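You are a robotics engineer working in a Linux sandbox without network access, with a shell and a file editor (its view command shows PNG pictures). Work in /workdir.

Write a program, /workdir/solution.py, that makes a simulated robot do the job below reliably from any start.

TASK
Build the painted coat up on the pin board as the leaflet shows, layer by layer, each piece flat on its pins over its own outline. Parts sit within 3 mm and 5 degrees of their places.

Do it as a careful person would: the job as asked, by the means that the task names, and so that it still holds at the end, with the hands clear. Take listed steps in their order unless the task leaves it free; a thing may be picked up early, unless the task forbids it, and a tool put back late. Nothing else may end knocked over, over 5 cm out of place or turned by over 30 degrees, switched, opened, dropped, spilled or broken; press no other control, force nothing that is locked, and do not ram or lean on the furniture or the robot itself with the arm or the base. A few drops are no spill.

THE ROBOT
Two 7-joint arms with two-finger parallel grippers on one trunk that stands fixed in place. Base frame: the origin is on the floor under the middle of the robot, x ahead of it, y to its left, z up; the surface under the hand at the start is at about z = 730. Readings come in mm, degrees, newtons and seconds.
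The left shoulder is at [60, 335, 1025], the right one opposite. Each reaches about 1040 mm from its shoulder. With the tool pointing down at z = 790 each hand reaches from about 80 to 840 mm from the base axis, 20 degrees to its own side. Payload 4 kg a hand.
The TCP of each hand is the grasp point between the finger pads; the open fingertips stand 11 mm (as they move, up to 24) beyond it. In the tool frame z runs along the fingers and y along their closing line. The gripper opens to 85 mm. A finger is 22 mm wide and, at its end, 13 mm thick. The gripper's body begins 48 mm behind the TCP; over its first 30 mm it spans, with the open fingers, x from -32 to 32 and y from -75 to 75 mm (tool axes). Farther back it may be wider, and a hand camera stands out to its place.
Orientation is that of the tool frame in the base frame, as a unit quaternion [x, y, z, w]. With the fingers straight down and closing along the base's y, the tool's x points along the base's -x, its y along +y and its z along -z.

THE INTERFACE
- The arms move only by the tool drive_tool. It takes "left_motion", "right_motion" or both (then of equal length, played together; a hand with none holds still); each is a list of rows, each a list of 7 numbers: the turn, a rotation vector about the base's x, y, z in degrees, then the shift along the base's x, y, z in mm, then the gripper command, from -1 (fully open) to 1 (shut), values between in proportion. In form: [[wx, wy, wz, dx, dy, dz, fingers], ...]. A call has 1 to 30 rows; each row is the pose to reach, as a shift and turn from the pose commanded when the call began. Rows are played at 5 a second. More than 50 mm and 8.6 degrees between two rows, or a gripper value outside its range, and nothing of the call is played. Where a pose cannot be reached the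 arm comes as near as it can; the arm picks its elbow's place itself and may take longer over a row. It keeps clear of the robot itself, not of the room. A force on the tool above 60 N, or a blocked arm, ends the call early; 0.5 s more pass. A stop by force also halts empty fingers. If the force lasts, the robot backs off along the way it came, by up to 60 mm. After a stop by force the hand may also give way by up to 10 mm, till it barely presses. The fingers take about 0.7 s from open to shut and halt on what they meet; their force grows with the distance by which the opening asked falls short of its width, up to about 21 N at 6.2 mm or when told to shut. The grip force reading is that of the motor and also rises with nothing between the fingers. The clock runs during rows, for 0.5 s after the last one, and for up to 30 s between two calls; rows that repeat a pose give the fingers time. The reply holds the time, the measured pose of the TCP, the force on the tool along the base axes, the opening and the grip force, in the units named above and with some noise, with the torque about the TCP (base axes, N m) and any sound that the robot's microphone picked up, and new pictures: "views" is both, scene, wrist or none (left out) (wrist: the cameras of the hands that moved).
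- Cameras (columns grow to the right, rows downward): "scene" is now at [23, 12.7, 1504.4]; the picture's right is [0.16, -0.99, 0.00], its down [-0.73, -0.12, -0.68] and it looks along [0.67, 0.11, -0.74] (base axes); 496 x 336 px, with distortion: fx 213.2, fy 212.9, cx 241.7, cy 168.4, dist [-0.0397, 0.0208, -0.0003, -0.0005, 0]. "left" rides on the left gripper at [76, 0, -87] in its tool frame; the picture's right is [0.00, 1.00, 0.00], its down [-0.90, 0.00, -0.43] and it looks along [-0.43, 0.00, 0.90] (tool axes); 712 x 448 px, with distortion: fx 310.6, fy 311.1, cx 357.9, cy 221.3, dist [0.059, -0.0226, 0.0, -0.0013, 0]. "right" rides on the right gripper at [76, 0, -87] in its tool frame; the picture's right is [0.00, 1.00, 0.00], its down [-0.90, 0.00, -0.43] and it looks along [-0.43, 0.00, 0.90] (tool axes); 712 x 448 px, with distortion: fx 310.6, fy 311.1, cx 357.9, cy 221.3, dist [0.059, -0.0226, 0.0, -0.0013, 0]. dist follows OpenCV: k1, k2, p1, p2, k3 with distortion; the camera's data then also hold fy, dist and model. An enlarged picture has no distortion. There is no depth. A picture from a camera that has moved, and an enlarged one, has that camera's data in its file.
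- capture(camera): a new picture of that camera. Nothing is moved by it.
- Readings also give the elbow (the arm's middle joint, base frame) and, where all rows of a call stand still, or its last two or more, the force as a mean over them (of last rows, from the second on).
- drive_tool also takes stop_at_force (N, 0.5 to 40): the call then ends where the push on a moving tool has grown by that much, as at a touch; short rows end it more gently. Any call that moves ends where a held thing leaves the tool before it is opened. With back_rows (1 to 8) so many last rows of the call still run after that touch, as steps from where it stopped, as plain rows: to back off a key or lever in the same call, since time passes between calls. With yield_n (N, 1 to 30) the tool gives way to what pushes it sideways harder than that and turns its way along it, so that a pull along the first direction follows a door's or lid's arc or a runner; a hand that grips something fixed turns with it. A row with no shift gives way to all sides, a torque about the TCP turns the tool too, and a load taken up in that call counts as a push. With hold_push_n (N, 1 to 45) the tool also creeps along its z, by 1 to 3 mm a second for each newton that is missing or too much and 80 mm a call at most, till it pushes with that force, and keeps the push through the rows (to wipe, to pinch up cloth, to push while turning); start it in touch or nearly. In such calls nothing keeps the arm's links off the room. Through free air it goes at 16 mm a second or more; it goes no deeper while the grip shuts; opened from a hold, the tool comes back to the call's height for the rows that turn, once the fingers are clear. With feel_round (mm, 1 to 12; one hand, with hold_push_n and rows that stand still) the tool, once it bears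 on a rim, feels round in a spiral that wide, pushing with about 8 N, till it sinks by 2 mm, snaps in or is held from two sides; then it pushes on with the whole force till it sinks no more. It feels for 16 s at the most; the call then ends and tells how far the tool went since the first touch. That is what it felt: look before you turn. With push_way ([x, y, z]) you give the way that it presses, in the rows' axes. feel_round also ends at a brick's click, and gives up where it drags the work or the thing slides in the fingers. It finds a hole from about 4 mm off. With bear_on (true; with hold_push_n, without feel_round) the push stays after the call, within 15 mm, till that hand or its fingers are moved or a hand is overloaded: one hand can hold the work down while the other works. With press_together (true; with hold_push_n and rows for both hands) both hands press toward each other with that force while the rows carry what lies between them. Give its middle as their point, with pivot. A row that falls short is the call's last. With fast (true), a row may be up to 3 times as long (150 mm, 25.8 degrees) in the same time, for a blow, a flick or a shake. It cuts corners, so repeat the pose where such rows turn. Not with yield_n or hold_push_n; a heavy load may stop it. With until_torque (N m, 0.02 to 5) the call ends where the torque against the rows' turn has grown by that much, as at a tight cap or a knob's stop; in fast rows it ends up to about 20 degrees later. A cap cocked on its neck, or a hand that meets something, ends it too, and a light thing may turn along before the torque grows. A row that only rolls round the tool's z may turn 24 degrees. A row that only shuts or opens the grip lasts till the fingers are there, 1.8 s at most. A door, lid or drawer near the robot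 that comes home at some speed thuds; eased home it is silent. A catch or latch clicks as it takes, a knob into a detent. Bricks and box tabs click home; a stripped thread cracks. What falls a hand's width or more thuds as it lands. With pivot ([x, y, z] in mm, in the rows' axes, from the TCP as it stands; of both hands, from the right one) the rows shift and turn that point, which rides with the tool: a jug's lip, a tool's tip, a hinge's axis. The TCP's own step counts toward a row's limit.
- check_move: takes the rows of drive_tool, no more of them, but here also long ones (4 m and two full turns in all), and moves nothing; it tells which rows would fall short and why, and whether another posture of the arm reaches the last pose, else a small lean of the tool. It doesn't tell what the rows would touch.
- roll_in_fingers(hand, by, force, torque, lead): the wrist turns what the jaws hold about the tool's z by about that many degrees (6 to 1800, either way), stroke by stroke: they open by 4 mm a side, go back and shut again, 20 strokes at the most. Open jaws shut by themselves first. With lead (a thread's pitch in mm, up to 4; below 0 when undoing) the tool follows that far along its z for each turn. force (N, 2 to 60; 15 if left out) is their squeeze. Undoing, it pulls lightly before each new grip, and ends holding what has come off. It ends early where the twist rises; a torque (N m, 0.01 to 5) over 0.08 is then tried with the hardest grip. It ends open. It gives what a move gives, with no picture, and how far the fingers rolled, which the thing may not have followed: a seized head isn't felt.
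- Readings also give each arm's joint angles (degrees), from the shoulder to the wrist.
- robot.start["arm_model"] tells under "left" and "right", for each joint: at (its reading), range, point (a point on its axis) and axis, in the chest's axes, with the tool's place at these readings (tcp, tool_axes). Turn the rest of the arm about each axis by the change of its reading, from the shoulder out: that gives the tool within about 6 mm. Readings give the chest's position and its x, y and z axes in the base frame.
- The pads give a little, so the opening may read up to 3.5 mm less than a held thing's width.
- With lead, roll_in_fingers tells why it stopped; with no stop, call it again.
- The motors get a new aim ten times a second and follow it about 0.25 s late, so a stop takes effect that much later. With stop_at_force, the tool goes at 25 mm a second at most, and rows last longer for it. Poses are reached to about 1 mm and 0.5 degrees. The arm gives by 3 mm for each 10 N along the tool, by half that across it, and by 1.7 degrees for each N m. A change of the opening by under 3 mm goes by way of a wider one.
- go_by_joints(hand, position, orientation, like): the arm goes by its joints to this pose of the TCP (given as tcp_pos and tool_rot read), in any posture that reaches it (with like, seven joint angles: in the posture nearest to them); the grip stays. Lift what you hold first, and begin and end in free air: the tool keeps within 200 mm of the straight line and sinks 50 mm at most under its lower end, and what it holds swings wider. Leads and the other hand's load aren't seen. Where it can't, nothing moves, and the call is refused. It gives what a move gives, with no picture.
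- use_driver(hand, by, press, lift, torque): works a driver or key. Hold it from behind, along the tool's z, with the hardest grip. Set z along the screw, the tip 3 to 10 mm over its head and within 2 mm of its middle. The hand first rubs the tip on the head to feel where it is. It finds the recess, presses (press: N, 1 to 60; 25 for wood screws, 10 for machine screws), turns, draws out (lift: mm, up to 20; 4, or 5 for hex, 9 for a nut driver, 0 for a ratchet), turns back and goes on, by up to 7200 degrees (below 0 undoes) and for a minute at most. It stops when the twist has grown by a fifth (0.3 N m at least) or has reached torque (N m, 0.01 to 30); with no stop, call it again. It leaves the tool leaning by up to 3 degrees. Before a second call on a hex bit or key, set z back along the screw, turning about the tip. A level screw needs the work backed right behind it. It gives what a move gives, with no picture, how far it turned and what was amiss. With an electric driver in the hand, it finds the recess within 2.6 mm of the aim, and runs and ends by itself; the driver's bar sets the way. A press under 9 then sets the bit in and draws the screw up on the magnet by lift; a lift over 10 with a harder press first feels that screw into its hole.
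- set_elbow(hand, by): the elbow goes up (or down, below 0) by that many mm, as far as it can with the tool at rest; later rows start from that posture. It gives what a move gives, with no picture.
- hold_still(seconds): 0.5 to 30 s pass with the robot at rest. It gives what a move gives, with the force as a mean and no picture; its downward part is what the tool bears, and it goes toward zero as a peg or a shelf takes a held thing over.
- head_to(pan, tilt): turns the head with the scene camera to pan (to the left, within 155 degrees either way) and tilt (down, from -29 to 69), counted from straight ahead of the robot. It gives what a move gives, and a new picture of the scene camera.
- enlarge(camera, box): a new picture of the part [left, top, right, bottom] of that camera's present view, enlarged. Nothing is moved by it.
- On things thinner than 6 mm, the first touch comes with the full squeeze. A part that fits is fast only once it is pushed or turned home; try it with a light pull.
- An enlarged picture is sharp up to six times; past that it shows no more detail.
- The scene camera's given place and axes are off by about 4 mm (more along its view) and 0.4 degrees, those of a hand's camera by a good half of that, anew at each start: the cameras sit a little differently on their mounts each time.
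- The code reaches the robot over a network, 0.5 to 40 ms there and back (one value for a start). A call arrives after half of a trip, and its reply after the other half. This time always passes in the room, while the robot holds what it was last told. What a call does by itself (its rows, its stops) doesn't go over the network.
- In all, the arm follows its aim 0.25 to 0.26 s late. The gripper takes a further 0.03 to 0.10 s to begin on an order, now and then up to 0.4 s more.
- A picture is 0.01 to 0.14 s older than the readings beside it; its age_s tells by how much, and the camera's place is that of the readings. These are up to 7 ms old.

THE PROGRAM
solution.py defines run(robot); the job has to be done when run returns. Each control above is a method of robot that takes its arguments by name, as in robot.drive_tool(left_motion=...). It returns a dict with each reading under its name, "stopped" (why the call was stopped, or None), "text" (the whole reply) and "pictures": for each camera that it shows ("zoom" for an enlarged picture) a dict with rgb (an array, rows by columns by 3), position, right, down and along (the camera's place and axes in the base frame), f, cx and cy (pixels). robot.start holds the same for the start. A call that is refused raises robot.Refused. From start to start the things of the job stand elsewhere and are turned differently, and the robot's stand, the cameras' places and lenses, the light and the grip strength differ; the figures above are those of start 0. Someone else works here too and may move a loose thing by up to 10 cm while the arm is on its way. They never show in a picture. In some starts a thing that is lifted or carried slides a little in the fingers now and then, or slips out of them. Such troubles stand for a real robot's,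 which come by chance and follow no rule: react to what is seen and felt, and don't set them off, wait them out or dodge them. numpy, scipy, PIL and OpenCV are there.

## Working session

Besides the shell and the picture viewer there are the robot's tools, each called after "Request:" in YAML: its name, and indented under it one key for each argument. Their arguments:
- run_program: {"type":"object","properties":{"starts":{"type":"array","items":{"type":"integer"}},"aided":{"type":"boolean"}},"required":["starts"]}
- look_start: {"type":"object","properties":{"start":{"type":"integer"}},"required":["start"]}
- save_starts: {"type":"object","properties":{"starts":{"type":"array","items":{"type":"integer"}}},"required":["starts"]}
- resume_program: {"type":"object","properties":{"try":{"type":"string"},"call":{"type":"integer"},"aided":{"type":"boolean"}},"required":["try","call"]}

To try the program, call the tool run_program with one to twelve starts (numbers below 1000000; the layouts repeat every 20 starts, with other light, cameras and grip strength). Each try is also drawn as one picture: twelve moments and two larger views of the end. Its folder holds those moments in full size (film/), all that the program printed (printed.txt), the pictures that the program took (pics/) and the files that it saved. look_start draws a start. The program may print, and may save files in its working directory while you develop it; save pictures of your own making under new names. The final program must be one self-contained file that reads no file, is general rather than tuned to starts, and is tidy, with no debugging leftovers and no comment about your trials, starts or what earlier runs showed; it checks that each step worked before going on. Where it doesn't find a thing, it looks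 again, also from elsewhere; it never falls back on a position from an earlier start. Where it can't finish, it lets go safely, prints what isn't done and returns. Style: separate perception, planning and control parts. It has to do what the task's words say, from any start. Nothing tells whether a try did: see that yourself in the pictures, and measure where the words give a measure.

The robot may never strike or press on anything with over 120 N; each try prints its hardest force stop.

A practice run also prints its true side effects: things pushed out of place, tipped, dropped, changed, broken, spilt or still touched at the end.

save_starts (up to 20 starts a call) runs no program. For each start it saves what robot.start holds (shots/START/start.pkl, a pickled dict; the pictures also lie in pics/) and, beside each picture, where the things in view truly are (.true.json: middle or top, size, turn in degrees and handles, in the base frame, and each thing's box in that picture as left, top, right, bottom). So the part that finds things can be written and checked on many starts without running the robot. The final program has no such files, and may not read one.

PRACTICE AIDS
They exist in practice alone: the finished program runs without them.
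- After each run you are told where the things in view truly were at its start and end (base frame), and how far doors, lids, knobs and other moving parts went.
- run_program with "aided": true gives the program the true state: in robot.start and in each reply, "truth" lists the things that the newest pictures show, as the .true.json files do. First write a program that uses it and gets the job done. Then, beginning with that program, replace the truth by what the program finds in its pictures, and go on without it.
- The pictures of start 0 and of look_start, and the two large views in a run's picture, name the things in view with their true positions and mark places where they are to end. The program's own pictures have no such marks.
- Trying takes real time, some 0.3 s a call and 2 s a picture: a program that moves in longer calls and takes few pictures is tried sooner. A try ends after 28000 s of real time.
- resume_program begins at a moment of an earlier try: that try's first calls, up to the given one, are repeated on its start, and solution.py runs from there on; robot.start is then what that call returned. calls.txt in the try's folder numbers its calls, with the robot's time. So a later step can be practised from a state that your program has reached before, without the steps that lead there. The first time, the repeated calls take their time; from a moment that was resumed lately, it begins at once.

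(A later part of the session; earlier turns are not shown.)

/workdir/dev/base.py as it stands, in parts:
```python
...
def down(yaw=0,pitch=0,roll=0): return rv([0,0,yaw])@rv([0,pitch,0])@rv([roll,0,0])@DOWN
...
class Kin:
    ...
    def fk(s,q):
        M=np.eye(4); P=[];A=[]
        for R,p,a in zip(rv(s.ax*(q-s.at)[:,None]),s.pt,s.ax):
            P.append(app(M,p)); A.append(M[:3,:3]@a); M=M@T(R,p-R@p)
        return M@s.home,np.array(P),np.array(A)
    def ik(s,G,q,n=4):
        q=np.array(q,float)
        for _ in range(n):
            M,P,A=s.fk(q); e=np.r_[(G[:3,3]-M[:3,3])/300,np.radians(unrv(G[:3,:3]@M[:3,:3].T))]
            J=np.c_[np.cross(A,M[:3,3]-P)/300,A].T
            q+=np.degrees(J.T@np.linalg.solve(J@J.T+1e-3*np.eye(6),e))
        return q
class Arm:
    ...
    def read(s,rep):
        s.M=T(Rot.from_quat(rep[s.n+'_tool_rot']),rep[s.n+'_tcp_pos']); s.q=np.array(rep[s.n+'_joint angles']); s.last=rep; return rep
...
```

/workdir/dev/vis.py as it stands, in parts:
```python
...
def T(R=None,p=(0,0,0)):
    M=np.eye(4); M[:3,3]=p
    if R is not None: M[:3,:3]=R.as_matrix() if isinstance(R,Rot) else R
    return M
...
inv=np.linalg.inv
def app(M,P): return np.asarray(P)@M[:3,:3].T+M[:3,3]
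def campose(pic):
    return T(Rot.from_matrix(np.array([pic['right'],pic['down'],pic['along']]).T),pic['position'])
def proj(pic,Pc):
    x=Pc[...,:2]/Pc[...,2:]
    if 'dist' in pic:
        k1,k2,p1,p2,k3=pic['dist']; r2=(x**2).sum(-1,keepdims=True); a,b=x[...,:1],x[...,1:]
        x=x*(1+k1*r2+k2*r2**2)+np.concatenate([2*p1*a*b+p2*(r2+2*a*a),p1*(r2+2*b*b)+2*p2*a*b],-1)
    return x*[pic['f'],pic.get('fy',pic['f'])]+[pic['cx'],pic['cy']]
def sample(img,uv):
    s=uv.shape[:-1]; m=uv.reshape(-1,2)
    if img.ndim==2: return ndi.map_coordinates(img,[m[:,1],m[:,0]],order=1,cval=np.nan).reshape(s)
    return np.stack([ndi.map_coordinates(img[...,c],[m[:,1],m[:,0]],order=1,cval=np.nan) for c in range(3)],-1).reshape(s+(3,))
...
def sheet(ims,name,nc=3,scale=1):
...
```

Request:
run_program:
  starts: [31,32,33,34,35,36,38,39]
  aided: true

```text
start 31: the program ran to its end; ended at 93 s after 72 calls; force stops 0; side effects: none; picture: runs/010_start31/film.png
truly, at the start (base frame, mm): left olive sleeve middle [445.0, 220.0, 742.0], turned 14.0 degrees; right olive sleeve middle [470.0, 107.0, 742.0], turned -90.0 degrees; olive underlayer middle [470.0, 21.0, 742.0], turned -90.0 degrees; chestnut checked skirt panel middle [430.0, -255.0, 742.0], turned -90.0 degrees; brown checked skirt panel middle [507.0, -426.0, 742.0], turned -16.0 degrees; chestnut bodice middle [610.0, -349.0, 742.0], turned -132.0 degrees; violet collar middle [644.0, -250.0, 742.0], turned -95.0 degrees; cream belt ties middle [424.0, -484.0, 741.0], turned 4.0 degrees; cream belt middle [352.0, -420.0, 742.0], turned 54.0 degrees; pin board middle [480.0, -120.0, 763.0], turned -90.0 degrees; coat work mat middle [490.0, -120.0, 734.0], turned -90.0 degrees
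truly, at the end (base frame, mm): left olive sleeve middle [445.0, 220.0, 742.0], turned 14.0 degrees; right olive sleeve middle [470.0, 107.0, 742.0], turned -90.0 degrees; olive underlayer middle [470.0, 21.0, 742.0], turned -90.0 degrees; chestnut checked skirt panel middle [430.0, -255.0, 742.0], turned -90.0 degrees; brown checked skirt panel middle [507.0, -426.0, 742.0], turned -16.0 degrees; chestnut bodice middle [610.0, -349.0, 742.0], turned -132.0 degrees; violet collar middle [644.0, -250.0, 742.0], turned -95.0 degrees; cream belt ties middle [424.0, -484.0, 741.0], turned 4.0 degrees; cream belt middle [352.0, -420.0, 742.0], turned 54.0 degrees

start 32: the program ran to its end; ended at 102 s after 75 calls; force stops 0; side effects: none; picture: runs/010_start32/film.png
truly, at the start (base frame, mm): left olive sleeve middle [436.0, 317.0, 742.0], turned -171.0 degrees; right olive sleeve middle [470.0, 207.0, 742.0], turned -90.0 degrees; olive underlayer middle [470.0, 121.0, 742.0], turned -90.0 degrees; chestnut checked skirt panel middle [623.0, -389.0, 738.0], turned 95.0 degrees; brown checked skirt panel middle [446.0, -154.0, 742.0], turned 93.0 degrees; chestnut bodice middle [624.0, -174.0, 742.0], turned 97.0 degrees; violet collar middle [609.0, 91.0, 742.0], turned -149.0 degrees; cream belt ties middle [379.0, -376.0, 740.0], turned -113.0 degrees; cream belt middle [529.0, -269.0, 742.0], turned -77.0 degrees; pin board middle [480.0, -20.0, 763.0], turned -90.0 degrees; coat work mat middle [490.0, -20.0, 734.0], turned -90.0 degrees; coat leaflet middle [809.0, 24.0, 863.0], turned -79.0 degrees
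truly, at the end (base frame, mm): left olive sleeve middle [436.0, 317.0, 742.0], turned -171.0 degrees; right olive sleeve middle [470.0, 207.0, 742.0], turned -90.0 degrees; olive underlayer middle [470.0, 121.0, 742.0], turned -90.0 degrees; chestnut checked skirt panel middle [623.0, -389.0, 738.0], turned 95.0 degrees; brown checked skirt panel middle [446.0, -154.0, 742.0], turned 93.0 degrees; chestnut bodice middle [624.0, -174.0, 742.0], turned 97.0 degrees; violet collar middle [609.0, 91.0, 742.0], turned -149.0 degrees; cream belt ties middle [379.0, -376.0, 740.0], turned -113.0 degrees; cream belt middle [529.0, -269.0, 742.0], turned -77.0 degrees

start 33: the program ran to its end; ended at 87 s after 72 calls; force stops 0; side effects: none; picture: runs/010_start33/film.png
truly, at the start (base frame, mm): left olive sleeve middle [334.0, 275.0, 742.0], turned -122.0 degrees; right olive sleeve middle [370.0, 157.0, 742.0], turned -90.0 degrees; olive underlayer middle [370.0, 71.0, 742.0], turned -90.0 degrees; chestnut checked skirt panel middle [330.0, -205.0, 742.0], turned -90.0 degrees; brown checked skirt panel middle [470.0, -399.0, 742.0], turned -164.0 degrees; chestnut bodice middle [518.0, -231.0, 742.0], turned 93.0 degrees; violet collar middle [537.0, -138.0, 742.0], turned 106.0 degrees; cream belt ties middle [284.0, -334.0, 742.0], turned -84.0 degrees; cream belt middle [297.0, -475.0, 734.0], turned 106.0 degrees; pin board middle [380.0, -70.0, 763.0], turned -90.0 degrees; coat work mat middle [390.0, -70.0, 734.0], turned -90.0 degrees; coat leaflet middle [712.0, -29.0, 863.0], turned -88.0 degrees
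truly, at the end (base frame, mm): left olive sleeve middle [334.0, 275.0, 742.0], turned -122.0 degrees; right olive sleeve middle [370.0, 157.0, 742.0], turned -90.0 degrees; olive underlayer middle [370.0, 71.0, 742.0], turned -90.0 degrees; chestnut checked skirt panel middle [330.0, -205.0, 742.0], turned -90.0 degrees; brown checked skirt panel middle [470.0, -399.0, 742.0], turned -164.0 degrees; chestnut bodice middle [518.0, -231.0, 742.0], turned 93.0 degrees; violet collar middle [537.0, -138.0, 742.0], turned 106.0 degrees; cream belt ties middle [284.0, -334.0, 742.0], turned -84.0 degrees; cream belt middle [297.0, -475.0, 734.0], turned 106.0 degrees

start 34: the program ran to its end; ended at 87 s after 72 calls; force stops 0; side effects: none; picture: runs/010_start34/film.png
truly, at the start (base frame, mm): left olive sleeve middle [372.0, 406.0, 740.0], turned -130.0 degrees; right olive sleeve middle [416.0, 262.0, 742.0], turned 85.0 degrees; olive underlayer middle [370.0, 171.0, 742.0], turned -90.0 degrees; chestnut checked skirt panel middle [330.0, -105.0, 742.0], turned -90.0 degrees; brown checked skirt panel middle [276.0, -231.0, 742.0], turned -161.0 degrees; chestnut bodice middle [533.0, -139.0, 742.0], turned -83.0 degrees; violet collar middle [244.0, -50.0, 742.0], turned 151.0 degrees; cream belt ties middle [411.0, -335.0, 739.0], turned 80.0 degrees; cream belt middle [428.0, -129.0, 742.0], turned -134.0 degrees; coat leaflet middle [691.0, 31.0, 863.0], turned -94.0 degrees; pin board middle [380.0, 30.0, 763.0], turned -90.0 degrees; coat work mat middle [390.0, 30.0, 734.0], turned -90.0 degrees
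truly, at the end (base frame, mm): left olive sleeve middle [372.0, 406.0, 740.0], turned -130.0 degrees; right olive sleeve middle [416.0, 262.0, 742.0], turned 85.0 degrees; olive underlayer middle [370.0, 171.0, 742.0], turned -90.0 degrees; chestnut checked skirt panel middle [330.0, -105.0, 742.0], turned -90.0 degrees; brown checked skirt panel middle [276.0, -231.0, 742.0], turned -161.0 degrees; chestnut bodice middle [533.0, -139.0, 742.0], turned -83.0 degrees; violet collar middle [244.0, -50.0, 742.0], turned 151.0 degrees; cream belt ties middle [411.0, -335.0, 739.0], turned 80.0 degrees; cream belt middle [428.0, -129.0, 742.0], turned -134.0 degrees

start 35: the program ran to its end; ended at 88 s after 71 calls; force stops 0; side effects: none; picture: runs/010_start35/film.png
truly, at the start (base frame, mm): left olive sleeve middle [433.0, 377.0, 742.0], turned 177.0 degrees; right olive sleeve middle [605.0, 262.0, 742.0], turned 109.0 degrees; olive underlayer middle [520.0, 171.0, 742.0], turned -90.0 degrees; chestnut checked skirt panel middle [480.0, -105.0, 742.0], turned -90.0 degrees; brown checked skirt panel middle [434.0, -210.0, 742.0], turned 102.0 degrees; chestnut bodice middle [648.0, -222.0, 742.0], turned -78.0 degrees; violet collar middle [674.0, 31.0, 742.0], turned -72.0 degrees; cream belt ties middle [602.0, -356.0, 739.0], turned 168.0 degrees; cream belt middle [496.0, -388.0, 734.0], turned 25.0 degrees; pin board middle [530.0, 30.0, 763.0], turned -90.0 degrees; coat work mat middle [540.0, 30.0, 734.0], turned -90.0 degrees
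truly, at the end (base frame, mm): left olive sleeve middle [433.0, 377.0, 742.0], turned 177.0 degrees; right olive sleeve middle [605.0, 262.0, 742.0], turned 109.0 degrees; olive underlayer middle [520.0, 171.0, 742.0], turned -90.0 degrees; chestnut checked skirt panel middle [480.0, -105.0, 742.0], turned -90.0 degrees; brown checked skirt panel middle [434.0, -210.0, 742.0], turned 102.0 degrees; chestnut bodice middle [648.0, -222.0, 742.0], turned -78.0 degrees; violet collar middle [674.0, 31.0, 742.0], turned -72.0 degrees; cream belt ties middle [602.0, -356.0, 739.0], turned 168.0 degrees; cream belt middle [496.0, -388.0, 734.0], turned 25.0 degrees

start 36: the program ran to its end; ended at 86 s after 71 calls; force stops 0; side effects: none; picture: runs/010_start36/film.png
truly, at the start (base frame, mm): left olive sleeve middle [522.0, 347.0, 741.0], turned -10.0 degrees; right olive sleeve middle [378.0, 243.0, 742.0], turned 155.0 degrees; olive underlayer middle [561.0, 163.0, 742.0], turned 110.0 degrees; chestnut checked skirt panel middle [385.0, -407.0, 739.0], turned 53.0 degrees; brown checked skirt panel middle [352.0, -213.0, 742.0], turned 0.0 degrees; chestnut bodice middle [544.0, -340.0, 742.0], turned 31.0 degrees; violet collar middle [518.0, -262.0, 742.0], turned -171.0 degrees; cream belt ties middle [478.0, -162.0, 742.0], turned -19.0 degrees; cream belt middle [644.0, -320.0, 742.0], turned -109.0 degrees; pin board middle [480.0, -20.0, 763.0], turned -90.0 degrees; coat work mat middle [490.0, -20.0, 734.0], turned -90.0 degrees; coat leaflet middle [814.0, -24.0, 863.0], turned -94.0 degrees
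truly, at the end (base frame, mm): left olive sleeve middle [522.0, 347.0, 741.0], turned -10.0 degrees; right olive sleeve middle [378.0, 243.0, 742.0], turned 155.0 degrees; olive underlayer middle [561.0, 163.0, 742.0], turned 110.0 degrees; chestnut checked skirt panel middle [385.0, -407.0, 739.0], turned 53.0 degrees; brown checked skirt panel middle [352.0, -213.0, 742.0], turned 0.0 degrees; chestnut bodice middle [544.0, -340.0, 742.0], turned 31.0 degrees; violet collar middle [518.0, -262.0, 742.0], turned -171.0 degrees; cream belt ties middle [478.0, -162.0, 742.0], turned -19.0 degrees; cream belt middle [644.0, -320.0, 742.0], turned -109.0 degrees

start 38: the program ran to its end; ended at 98 s after 74 calls; force stops 0; side effects: none; picture: runs/010_start38/film.png
truly, at the start (base frame, mm): left olive sleeve middle [455.0, 367.0, 742.0], turned 13.0 degrees; right olive sleeve middle [370.0, 257.0, 742.0], turned -90.0 degrees; olive underlayer middle [370.0, 171.0, 742.0], turned -90.0 degrees; chestnut checked skirt panel middle [330.0, -105.0, 742.0], turned -90.0 degrees; brown checked skirt panel middle [335.0, -364.0, 739.0], turned -175.0 degrees; chestnut bodice middle [552.0, -232.0, 742.0], turned -159.0 degrees; violet collar middle [436.0, -170.0, 742.0], turned 38.0 degrees; cream belt ties middle [275.0, -201.0, 742.0], turned 20.0 degrees; cream belt middle [384.0, -214.0, 742.0], turned 83.0 degrees; coat leaflet middle [706.0, 64.0, 863.0], turned -81.0 degrees; pin board middle [380.0, 30.0, 763.0], turned -90.0 degrees; coat work mat middle [390.0, 30.0, 734.0], turned -90.0 degrees
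truly, at the end (base frame, mm): left olive sleeve middle [455.0, 367.0, 742.0], turned 13.0 degrees; right olive sleeve middle [370.0, 257.0, 742.0], turned -90.0 degrees; olive underlayer middle [370.0, 171.0, 742.0], turned -90.0 degrees; chestnut checked skirt panel middle [330.0, -105.0, 742.0], turned -90.0 degrees; brown checked skirt panel middle [335.0, -364.0, 739.0], turned -175.0 degrees; chestnut bodice middle [552.0, -232.0, 742.0], turned -159.0 degrees; violet collar middle [436.0, -170.0, 742.0], turned 38.0 degrees; cream belt ties middle [345.0, -224.0, 742.0], turned 25.0 degrees; cream belt middle [384.0, -214.0, 742.0], turned 83.0 degrees

start 39: the program ran to its end; ended at 81 s after 71 calls; force stops 0; side effects: none; picture: runs/010_start39/film.png
truly, at the start (base frame, mm): left olive sleeve middle [416.0, 337.0, 741.0], turned -69.0 degrees; right olive sleeve middle [426.0, 221.0, 742.0], turned 85.0 degrees; olive underlayer middle [470.0, 121.0, 742.0], turned -90.0 degrees; chestnut checked skirt panel middle [430.0, -155.0, 742.0], turned -90.0 degrees; brown checked skirt panel middle [430.0, -232.0, 742.0], turned -90.0 degrees; chestnut bodice middle [555.0, -420.0, 734.0], turned -25.0 degrees; violet collar middle [461.0, -329.0, 742.0], turned -70.0 degrees; cream belt ties middle [373.0, -282.0, 742.0], turned 87.0 degrees; cream belt middle [626.0, -57.0, 742.0], turned -153.0 degrees; pin board middle [480.0, -20.0, 763.0], turned -90.0 degrees; coat work mat middle [490.0, -20.0, 734.0], turned -90.0 degrees; coat leaflet middle [798.0, -39.0, 863.0], turned -98.0 degrees
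truly, at the end (base frame, mm): left olive sleeve middle [416.0, 337.0, 741.0], turned -69.0 degrees; right olive sleeve middle [426.0, 221.0, 742.0], turned 85.0 degrees; olive underlayer middle [470.0, 121.0, 742.0], turned -90.0 degrees; chestnut checked skirt panel middle [430.0, -155.0, 742.0], turned -90.0 degrees; brown checked skirt panel middle [430.0, -232.0, 742.0], turned -90.0 degrees; chestnut bodice middle [555.0, -420.0, 734.0], turned -25.0 degrees; violet collar middle [461.0, -329.0, 742.0], turned -70.0 degrees; cream belt ties middle [373.0, -282.0, 742.0], turned 87.0 degrees; cream belt middle [626.0, -57.0, 742.0], turned -153.0 degrees
```

```bash
cd /workdir/dev; cat >> vis.py <<'E'
import glob
def load(s):
    f=sorted(glob.glob(f'/workdir/runs/0*_start{s}/log.pkl'))[-1]; L=pickle.load(open(f,'rb'))
    for e in L: e['pic']['rgb']=cv2.imdecode(e['pic']['rgb'],1)
    return L
STARTS=[s for s in range(20,40) if s!=30]
E
cat > t2.py <<'E'
from vis import *
ims=[]
for s in STARTS:
    L=load(s); ims.append(L[0]['pic']['rgb'][10:260,60:440])
sheet(ims,'a.png',5)
L=load(37); sheet([e['pic']['rgb'] for e in L if e['tag'] in('tile',) or 'belt' in e['tag']],'b.png',3,.8)
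E
python t2.py
```

```text
(no output)
```

View /workdir/dev/a.png

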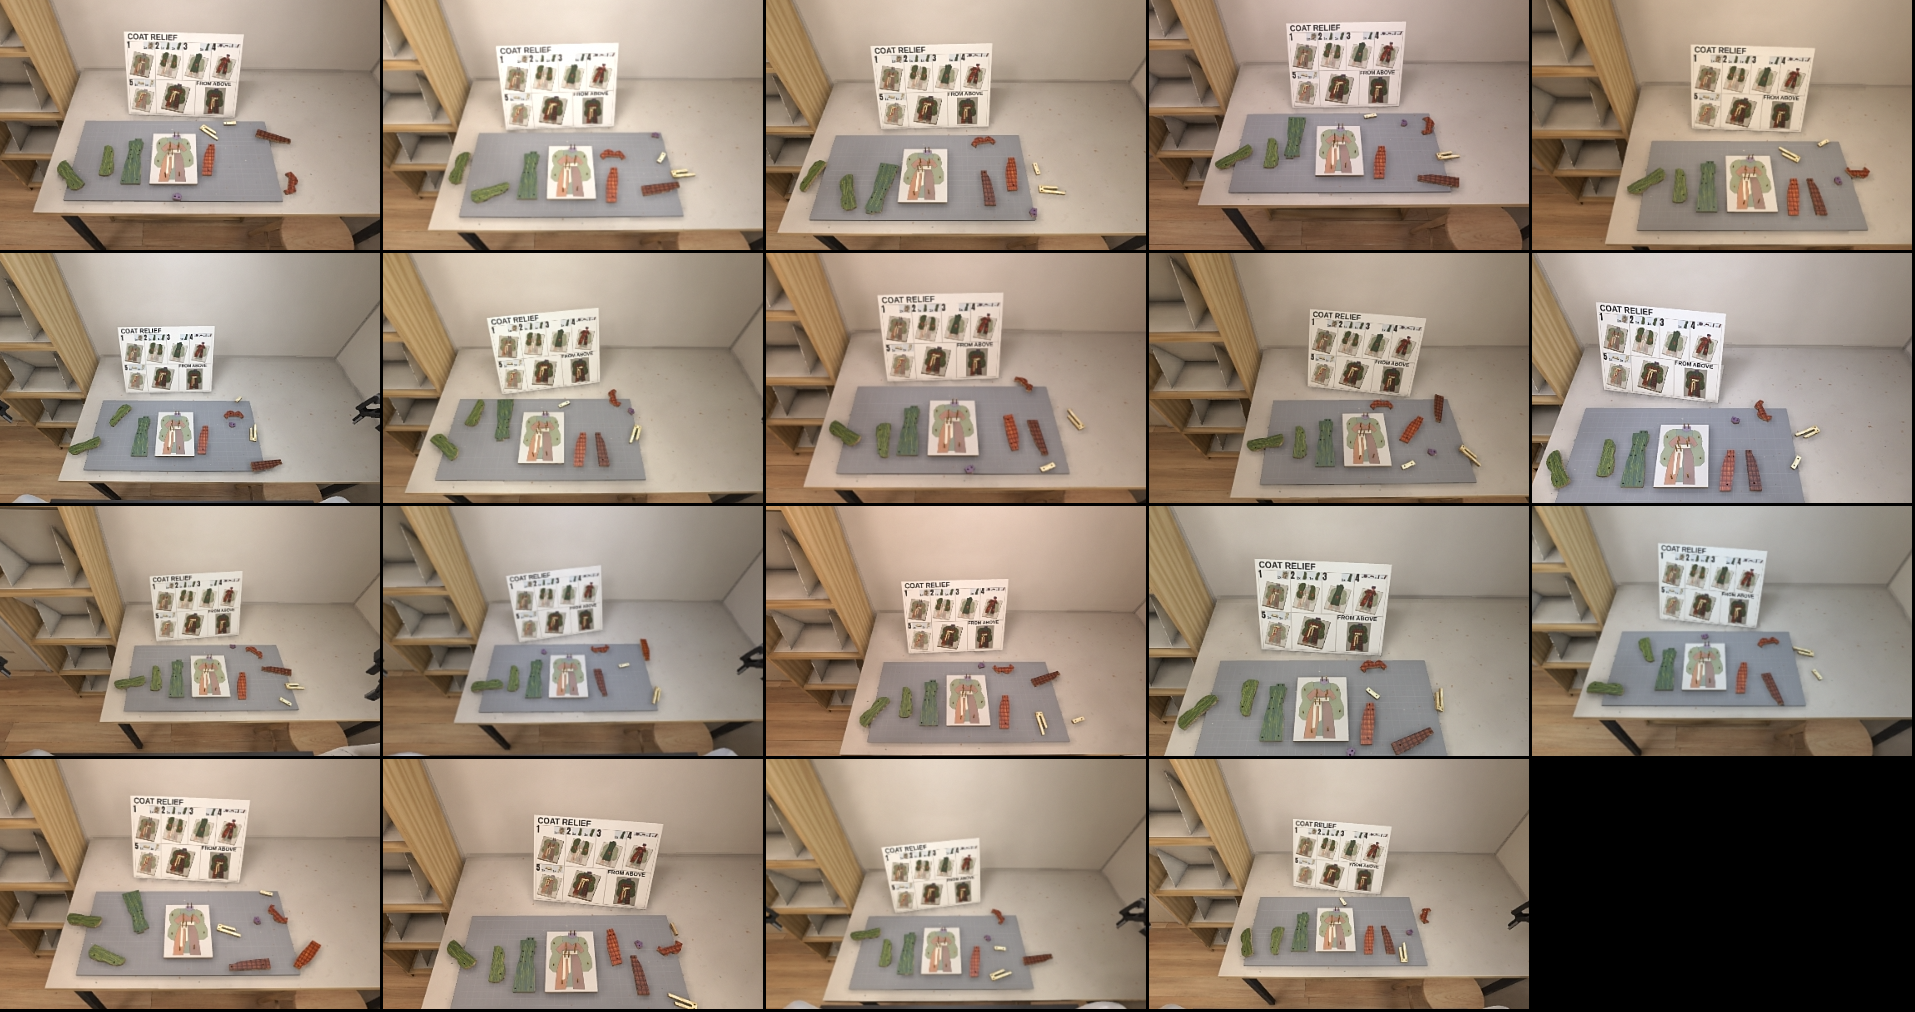

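View /workdir/dev/b.png

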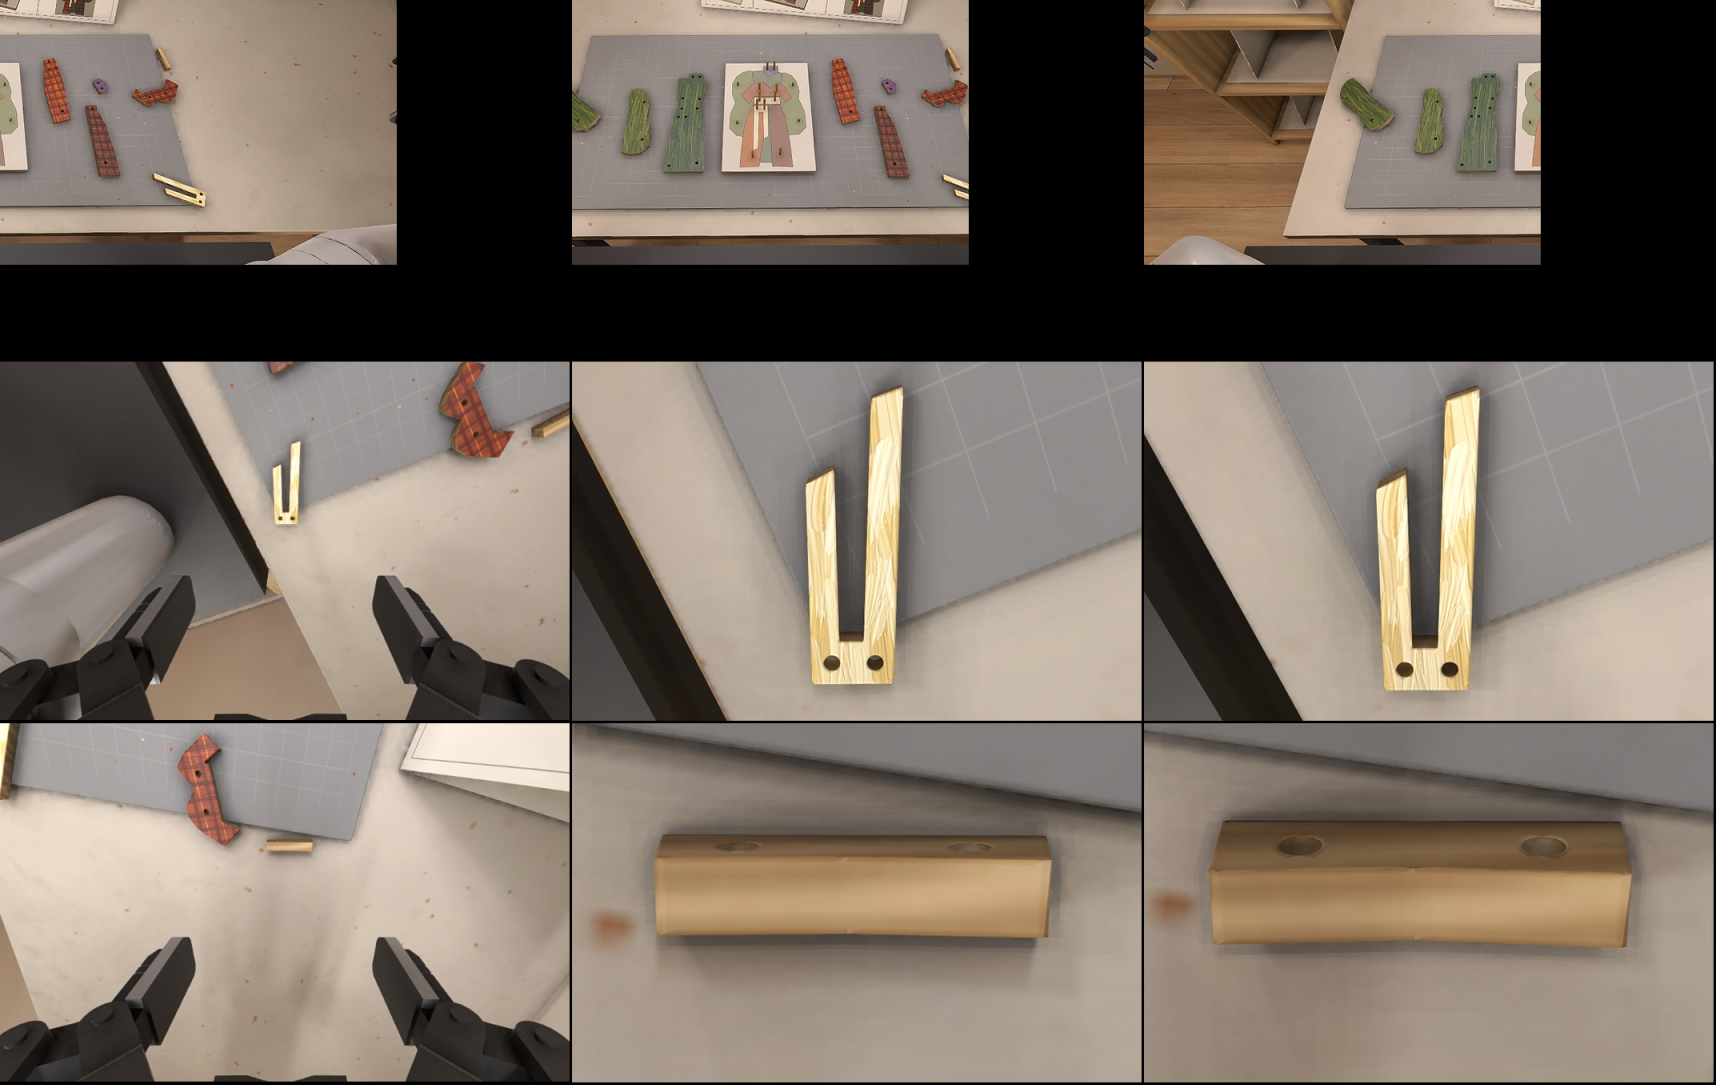

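```bash
cd /workdir/dev; cat > t3.py <<'E'
from vis import *
PC=pickle.load(open('c5.pkl','rb'))
def tpose(t,n):
    pb=PC[n][0]; c=(pb.min(0)+pb.max(0))/2
    return T(Rot.from_euler('z',t['yaw'],degrees=True),np.array(t['centre'])+[0,0,4.5])@T(None,[-c[0],-c[1],0])
def inner(pb,er=4):
    lo=pb.min(0)-2; m=np.zeros((np.ptp(pb,axis=0)+5).astype(int)[::-1],np.uint8); cv2.fillPoly(m,[np.round(pb-lo).astype(np.int32)],1)
    m=cv2.erode(m,np.ones((2*er+1,2*er+1))); y,x=np.nonzero(m); return np.c_[x+lo[0],y+lo[1],0*x]
rows={}
for s in STARTS:
    L=load(s); tr={t['name']:t for t in L[0]['truth']}; mc=np.array(tr['coat work mat']['centre'])
    for e in L:
        if not(e['tag']=='tile' or e['tag'].startswith('wide')): continue
        pic=e['pic']; CM=inv(campose(pic)); img=cv2.GaussianBlur(pic['rgb'].astype(np.float32),(0,0),1.2); k='S' if e['tag']=='tile' else 'H'
        def col(P):
            q=app(CM,P); q=q[(q[:,2]>50)&(abs(q[:,0])<1.1*q[:,2])&(abs(q[:,1])<.7*q[:,2])]; uv=proj(pic,q); v=sample(img,uv); ok=~np.isnan(v[:,0])&((uv[:,1]<240)|(k=='S'))
            return np.log(v[ok]+4)
        g=np.stack(np.meshgrid(np.arange(-165,165,6.),np.arange(-345,345,6.),[4.]),-1).reshape(-1,3); m=col(g[(abs(g[:,1])>85)]+mc)
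        if len(m)<300: continue
        ref=np.median(m,0); f=lambda v:np.c_[(v-ref)[:,0]-(v-ref)[:,1],(v-ref)[:,2]-(v-ref)[:,1],(v-ref)[:,1]]
        rows.setdefault((k,'ref'),[]).append(np.r_[ref[0]-ref[1],ref[2]-ref[1],ref[1],0,0,0])
        def add(n,v):
            if len(v)>20: v=f(v); rows.setdefault((k,n),[]).append(np.r_[np.median(v,0),(np.percentile(v,84,0)-np.percentile(v,16,0))/2])
        add('table',col(g*[1,.1,0]+mc+[0,-430,-4])); add('floor',col(g*[1,.1,0]+mc+[-100,520,-4])); add('white',col(g*[.2,.02,0]+mc+[-75,63,16]))
        for t in e['truth']:
            n=t['name']
            if n in PC and t['tilt']<10 and (k=='S' or e['tag']=='wide '+n): add(n,col(app(tpose(t,n),inner(PC[n][0],2 if 'cream' in n else 5))))
            if n in PC and t['tilt']>80: add('wood',col(app(tpose(t,n)@T(None,[0,0,2.5]),inner(PC[n][0],5))))
for k,v in sorted(rows.items()): v=np.array(v); print(k[0],k[1][:22].ljust(22),len(v),np.median(v,0)[:3],'lo',np.percentile(v,3,0)[:3],'hi',np.percentile(v,97,0)[:3],'spread',np.median(v,0)[3:])
E
python t3.py
```

```text
H brown checked skirt pa 19 [ 0.33 -0.13 -0.59] lo [ 0.26 -0.16 -0.81] hi [ 0.4  -0.06 -0.44] spread [0.07 0.06 0.15]
H chestnut bodice        18 [ 0.49 -0.18 -0.64] lo [ 0.41 -0.29 -0.87] hi [ 0.61 -0.11 -0.39] spread [0.05 0.06 0.13]
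H chestnut checked skirt 18 [ 0.53 -0.25 -0.44] lo [ 0.51 -0.29 -0.56] hi [ 0.54 -0.22 -0.4 ] spread [0.09 0.11 0.19]
H cream belt             16 [ 0.03 -0.2   0.45] lo [-0.05 -0.22  0.28] hi [ 0.05 -0.14  0.53] spread [0.02 0.04 0.08]
H cream belt ties        14 [ 0.04 -0.22  0.37] lo [-0.03 -0.26  0.2 ] hi [ 0.07 -0.13  0.52] spread [0.03 0.06 0.1 ]
H floor                  30 [ 0.23 -0.29 -0.04] lo [ 0.19 -0.35 -0.28] hi [ 0.27 -0.23  0.08] spread [0.02 0.02 0.08]
H left olive sleeve      18 [-0.07 -0.36 -0.21] lo [-0.09 -0.43 -0.3 ] hi [-0.05 -0.28 -0.12] spread [0.01 0.07 0.08]
H olive underlayer       19 [-0.11 -0.17 -0.15] lo [-0.13 -0.2  -0.19] hi [-0.1  -0.16 -0.08] spread [0.02 0.08 0.2 ]
H ref                    168 [ 0.04 -0.02  4.97] lo [-0.1  -0.09  4.8 ] hi [0.1  0.09 5.15] spread [0. 0. 0.]
H right olive sleeve     19 [-0.04 -0.32 -0.08] lo [-0.08 -0.41 -0.22] hi [-0.03 -0.3  -0.04] spread [0.01 0.07 0.12]
H table                  93 [ 0.04 -0.08  0.21] lo [ 0.02 -0.1   0.03] hi [ 0.06 -0.07  0.33] spread [0.   0.01 0.05]
H violet collar          19 [ 0.2   0.23 -0.37] lo [ 0.16  0.19 -0.51] hi [ 0.25  0.26 -0.22] spread [0.02 0.03 0.21]
H white                  61 [ 0.01 -0.03  0.5 ] lo [-0.07 -0.06  0.4 ] hi [0.05 0.02 0.58] spread [0.   0.   0.01]
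H wood                   4 [ 0.14 -0.27  0.11] lo [ 0.14 -0.28 -0.03] hi [ 0.15 -0.26  0.22] spread [0.01 0.02 0.06]
S brown checked skirt pa 37 [ 0.4  -0.18 -0.66] lo [ 0.16 -0.31 -0.9 ] hi [ 0.5  -0.02 -0.41] spread [0.04 0.04 0.09]
S chestnut bodice        34 [ 0.61 -0.31 -0.71] lo [ 0.06 -0.34 -0.81] hi [ 0.64 -0.06 -0.14] spread [0.04 0.04 0.1 ]
S chestnut checked skirt 35 [ 0.57 -0.29 -0.47] lo [ 0.34 -0.4  -0.63] hi [ 0.66 -0.07 -0.3 ] spread [0.04 0.07 0.1 ]
S cream belt             29 [ 0.03 -0.18  0.34] lo [-0.01 -0.23 -0.4 ] hi [ 0.11 -0.01  0.48] spread [0.03 0.04 0.22]
S cream belt ties        25 [ 0.05 -0.24  0.2 ] lo [ 0.02 -0.29 -0.33] hi [ 0.11 -0.11  0.44] spread [0.03 0.07 0.26]
S floor                  19 [ 0.23 -0.34 -0.24] lo [ 0.2  -0.36 -0.31] hi [ 0.25 -0.3  -0.18] spread [0.05 0.08 0.33]
S left olive sleeve      33 [-0.09 -0.48 -0.33] lo [-0.1  -0.54 -0.37] hi [ 0.06 -0.38 -0.22] spread [0.02 0.06 0.07]
S olive underlayer       38 [-0.14 -0.23 -0.2 ] lo [-0.16 -0.28 -0.28] hi [-0.12 -0.19 -0.15] spread [0.02 0.05 0.06]
S ref                    57 [ 0.04 -0.02  4.95] lo [-0.03 -0.07  4.81] hi [0.09 0.06 5.04] spread [0. 0. 0.]
S right olive sleeve     37 [-0.09 -0.44 -0.19] lo [-0.1  -0.53 -0.27] hi [-0.08 -0.39 -0.15] spread [0.01 0.05 0.06]
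S table                  24 [ 0.04 -0.08  0.21] lo [ 0.04 -0.09  0.18] hi [ 0.05 -0.07  0.22] spread [0.   0.01 0.03]
S violet collar          34 [ 0.22  0.22 -0.42] lo [ 0.03 -0.12 -0.51] hi [ 0.25  0.27 -0.15] spread [0.02 0.04 0.11]
S white                  37 [ 0.01 -0.04  0.44] lo [-0.   -0.05  0.42] hi [ 0.02 -0.03  0.47] spread [0.   0.   0.01]
S wood                   2 [ 0.06 -0.09  0.1 ] lo [ 0.05 -0.1   0.1 ] hi [ 0.06 -0.09  0.11] spread [0.01 0.02 0.02]
```

```bash
cd /workdir/dev; cat > t4.py <<'E'
exec(open('base.py').read())
st=pickle.load(open('../shots/0/start.pkl','rb'))
m=st['arm_model']['right']; K=Kin(m,np.array(st['chest position']))
print(m['range']); M,P,A=K.fk(np.zeros(7)); print(np.c_[P,A].round(2)); print(M.round(2))
print([ (k,v) for k,v in st.items() if k not in('pictures','arm_model','text','truth') and ('right' in k)])
for z in (765,820,900,1000):
  out=[]
  for r in (150,180,210,240,300,500,650,700,720,740,760):
    q=np.array(st['right_joint angles']); G=T(down(90),[60+r,-335,z]); M0=K.fk(q)[0]
    for t in np.linspace(0,1,15): q=K.ik(T(down(90*t),M0[:3,3]*(1-t)+G[:3,3]*t),q,3)
    out.append('%d:%d/%d/%d/%.0f'%(r,q[1],q[3],q[5],np.linalg.norm(K.fk(q)[0][:3,3]-G[:3,3])))
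  print(z,*out)
for s in range(20):
    st=pickle.load(open(f'../shots/{s}/start.pkl','rb')); print(s,*[np.round(st[h+k]).astype(int) for h in('left','right') for k in('_tcp_pos','_joint angles')])
E
python t4.py
```

```text
[[-175.0, 175.0], [-126.0, 126.0], [-175.0, 175.0], [2.0, 145.0], [-175.0, 175.0], [-117.0, 117.0], [-175.0, 175.0]]
[[  60.1  -330.1   896.4     0.      0.      1.  ]
 [  60.13 -335.43 1024.8     0.      1.      0.  ]
 [  60.12 -341.86 1235.2    -0.     -0.     -1.  ]
 [  60.07 -335.47 1445.58    0.      1.      0.  ]
 [  60.14 -329.05 1654.07   -0.      0.     -1.  ]
 [  60.12 -328.97 1760.03    0.      1.      0.  ]
 [  60.14 -328.77 1927.43   -0.      0.     -1.  ]]
[[  -1.     -0.      0.     60.12]
 [   0.     -1.     -0.   -328.82]
 [   0.     -0.      1.   2069.53]
 [   0.      0.      0.      1.  ]]
[('right_tcp_pos', [432.0, -157.8, 1080.8]), ('right_tool_rot', [0.0, 1.0, 0.0, 0.0]), ('right_ft_force', [0.4, 0.3, -0.3]), ('right_wrist_torque', [0.0, 0.02, -0.01]), ('right_gripper_width', 85.3), ('right_grip_force', 0.1), ('right_joint angles', [-6.8, 18.4, -44.1, 83.4, 12.8, 83.3, 142.8]), ('right_elbow', [186.1, -353.0, 1423.3])]
765 150:35/162/-23/1 180:28/154/-7/11 210:30/149/5/1 240:33/143/15/0 300:39/132/26/0 500:56/93/53/0 650:70/54/71/0 700:76/33/79/0 720:80/21/84/0 740:85/5/90/5 760:76/36/77/61
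820 150:15/155/15/0 180:18/150/19/0 210:22/145/23/0 240:26/140/28/0 300:32/130/35/0 500:52/91/59/0 650:66/52/76/0 700:73/30/85/0 720:77/15/91/0 740:78/13/91/16 760:70/41/79/79
900 150:-9/145/43/0 180:-3/141/41/0 210:2/137/41/0 240:9/132/42/0 300:21/123/48/0 500:46/86/68/0 650:62/45/86/0 700:70/19/96/0 720:74/4/101/8 740:65/37/87/66 760:70/23/97/87
1000 150:-20/130/70/0 180:-16/127/68/0 210:-11/123/66/0 240:-6/120/65/0 300:6/112/64/0 500:40/76/81/0 650:58/29/100/0 700:71/-10/114/14 720:70/-8/112/42 740:64/23/105/105 760:85/-67/135/212
0 [ 511  184 1008] [ -3  28 -33  81  16  75 149] [ 432 -158 1081] [ -7  18 -44  83  13  83 143]
1 [522 152 991] [ -2  33 -39  79  21  75 142] [ 468 -277 1015] [-40  40 -83  92  40  84 134]
2 [520 157 990] [ -2  32 -38  80  20  74 143] [ 486 -244 1043] [-28  30 -63  84  26  82 144]
3 [ 449  101 1042] [  9  23 -33  82  13  79 138] [ 456 -296 1055] [-45  36 -85  89  35  88 139]
4 [ 373   44 1036] [ 38  17  -5  88   2  75 136] [ 512 -437  992] [  19   29   51   88  -23   74 -145]
5 [ 507  197 1022] [ -7  27 -37  81  16  77 149] [ 471 -272 1037] [-38  37 -81  88  36  86 136]
6 [ 490  235 1063] [-16  23 -42  81  16  82 154] [ 451  -91 1064] [ 19  22 -19  77   7  82 142]
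7 [ 438  139 1063] [ -4  21 -44  84  15  81 139] [ 462 -287 1033] [-42  38 -85  91  38  86 136]
8 [ 458   45 1002] [ 25  28 -16  80   8  74 138] [ 491 -490 1067] [  11   25   51   78  -19   86 -142]
9 [ 480  255 1051] [-27  26 -58  85  22  82 149] [ 447 -109 1082] [  9  21 -31  77  11  85 141]
10 [529 124 981] [  5  34 -32  77  18  74 142] [ 563 -359  987] [  26   36   53   80  -28   78 -153]
11 [ 540   64 1066] [ 18  36 -24  55  14  91 142] [ 492 -414 1085] [  31   26   68   80  -24   90 -145]
12 [479 256 994] [-29  30 -60  92  27  74 144] [ 490 -237 1049] [-27  32 -66  82  29  84 142]
13 [ 376    9 1054] [ 51  20   8  81  -3  80 137] [ 532 -413  984] [  22   32   52   86  -26   75 -147]
14 [ 420  188 1071] [-10  14 -40  89  10  80 149] [ 445 -116 1049] [  3  23 -39  83  14  80 138]
15 [ 436  147 1078] [  1  18 -34  82  10  83 144] [ 511 -186  991] [-10  32 -46  84  23  74 143]
16 [526 135 978] [  5  33 -30  79  17  73 144] [ 467 -278 1048] [-40  36 -82  88  35  87 138]
17 [ 436  146 1077] [ -9  22 -52  82  17  84 137] [ 542 -315  997] [-32  39 -63  81  35  81 149]
18 [ 500  211 1025] [ -8  25 -35  83  15  76 152] [ 419 -191 1078] [-17  16 -51  88  12  82 146]
19 [ 432  158 1064] [ -2  17 -37  86  10  80 145] [ 462 -286 1071] [-42  33 -81  85  32  89 142]
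```

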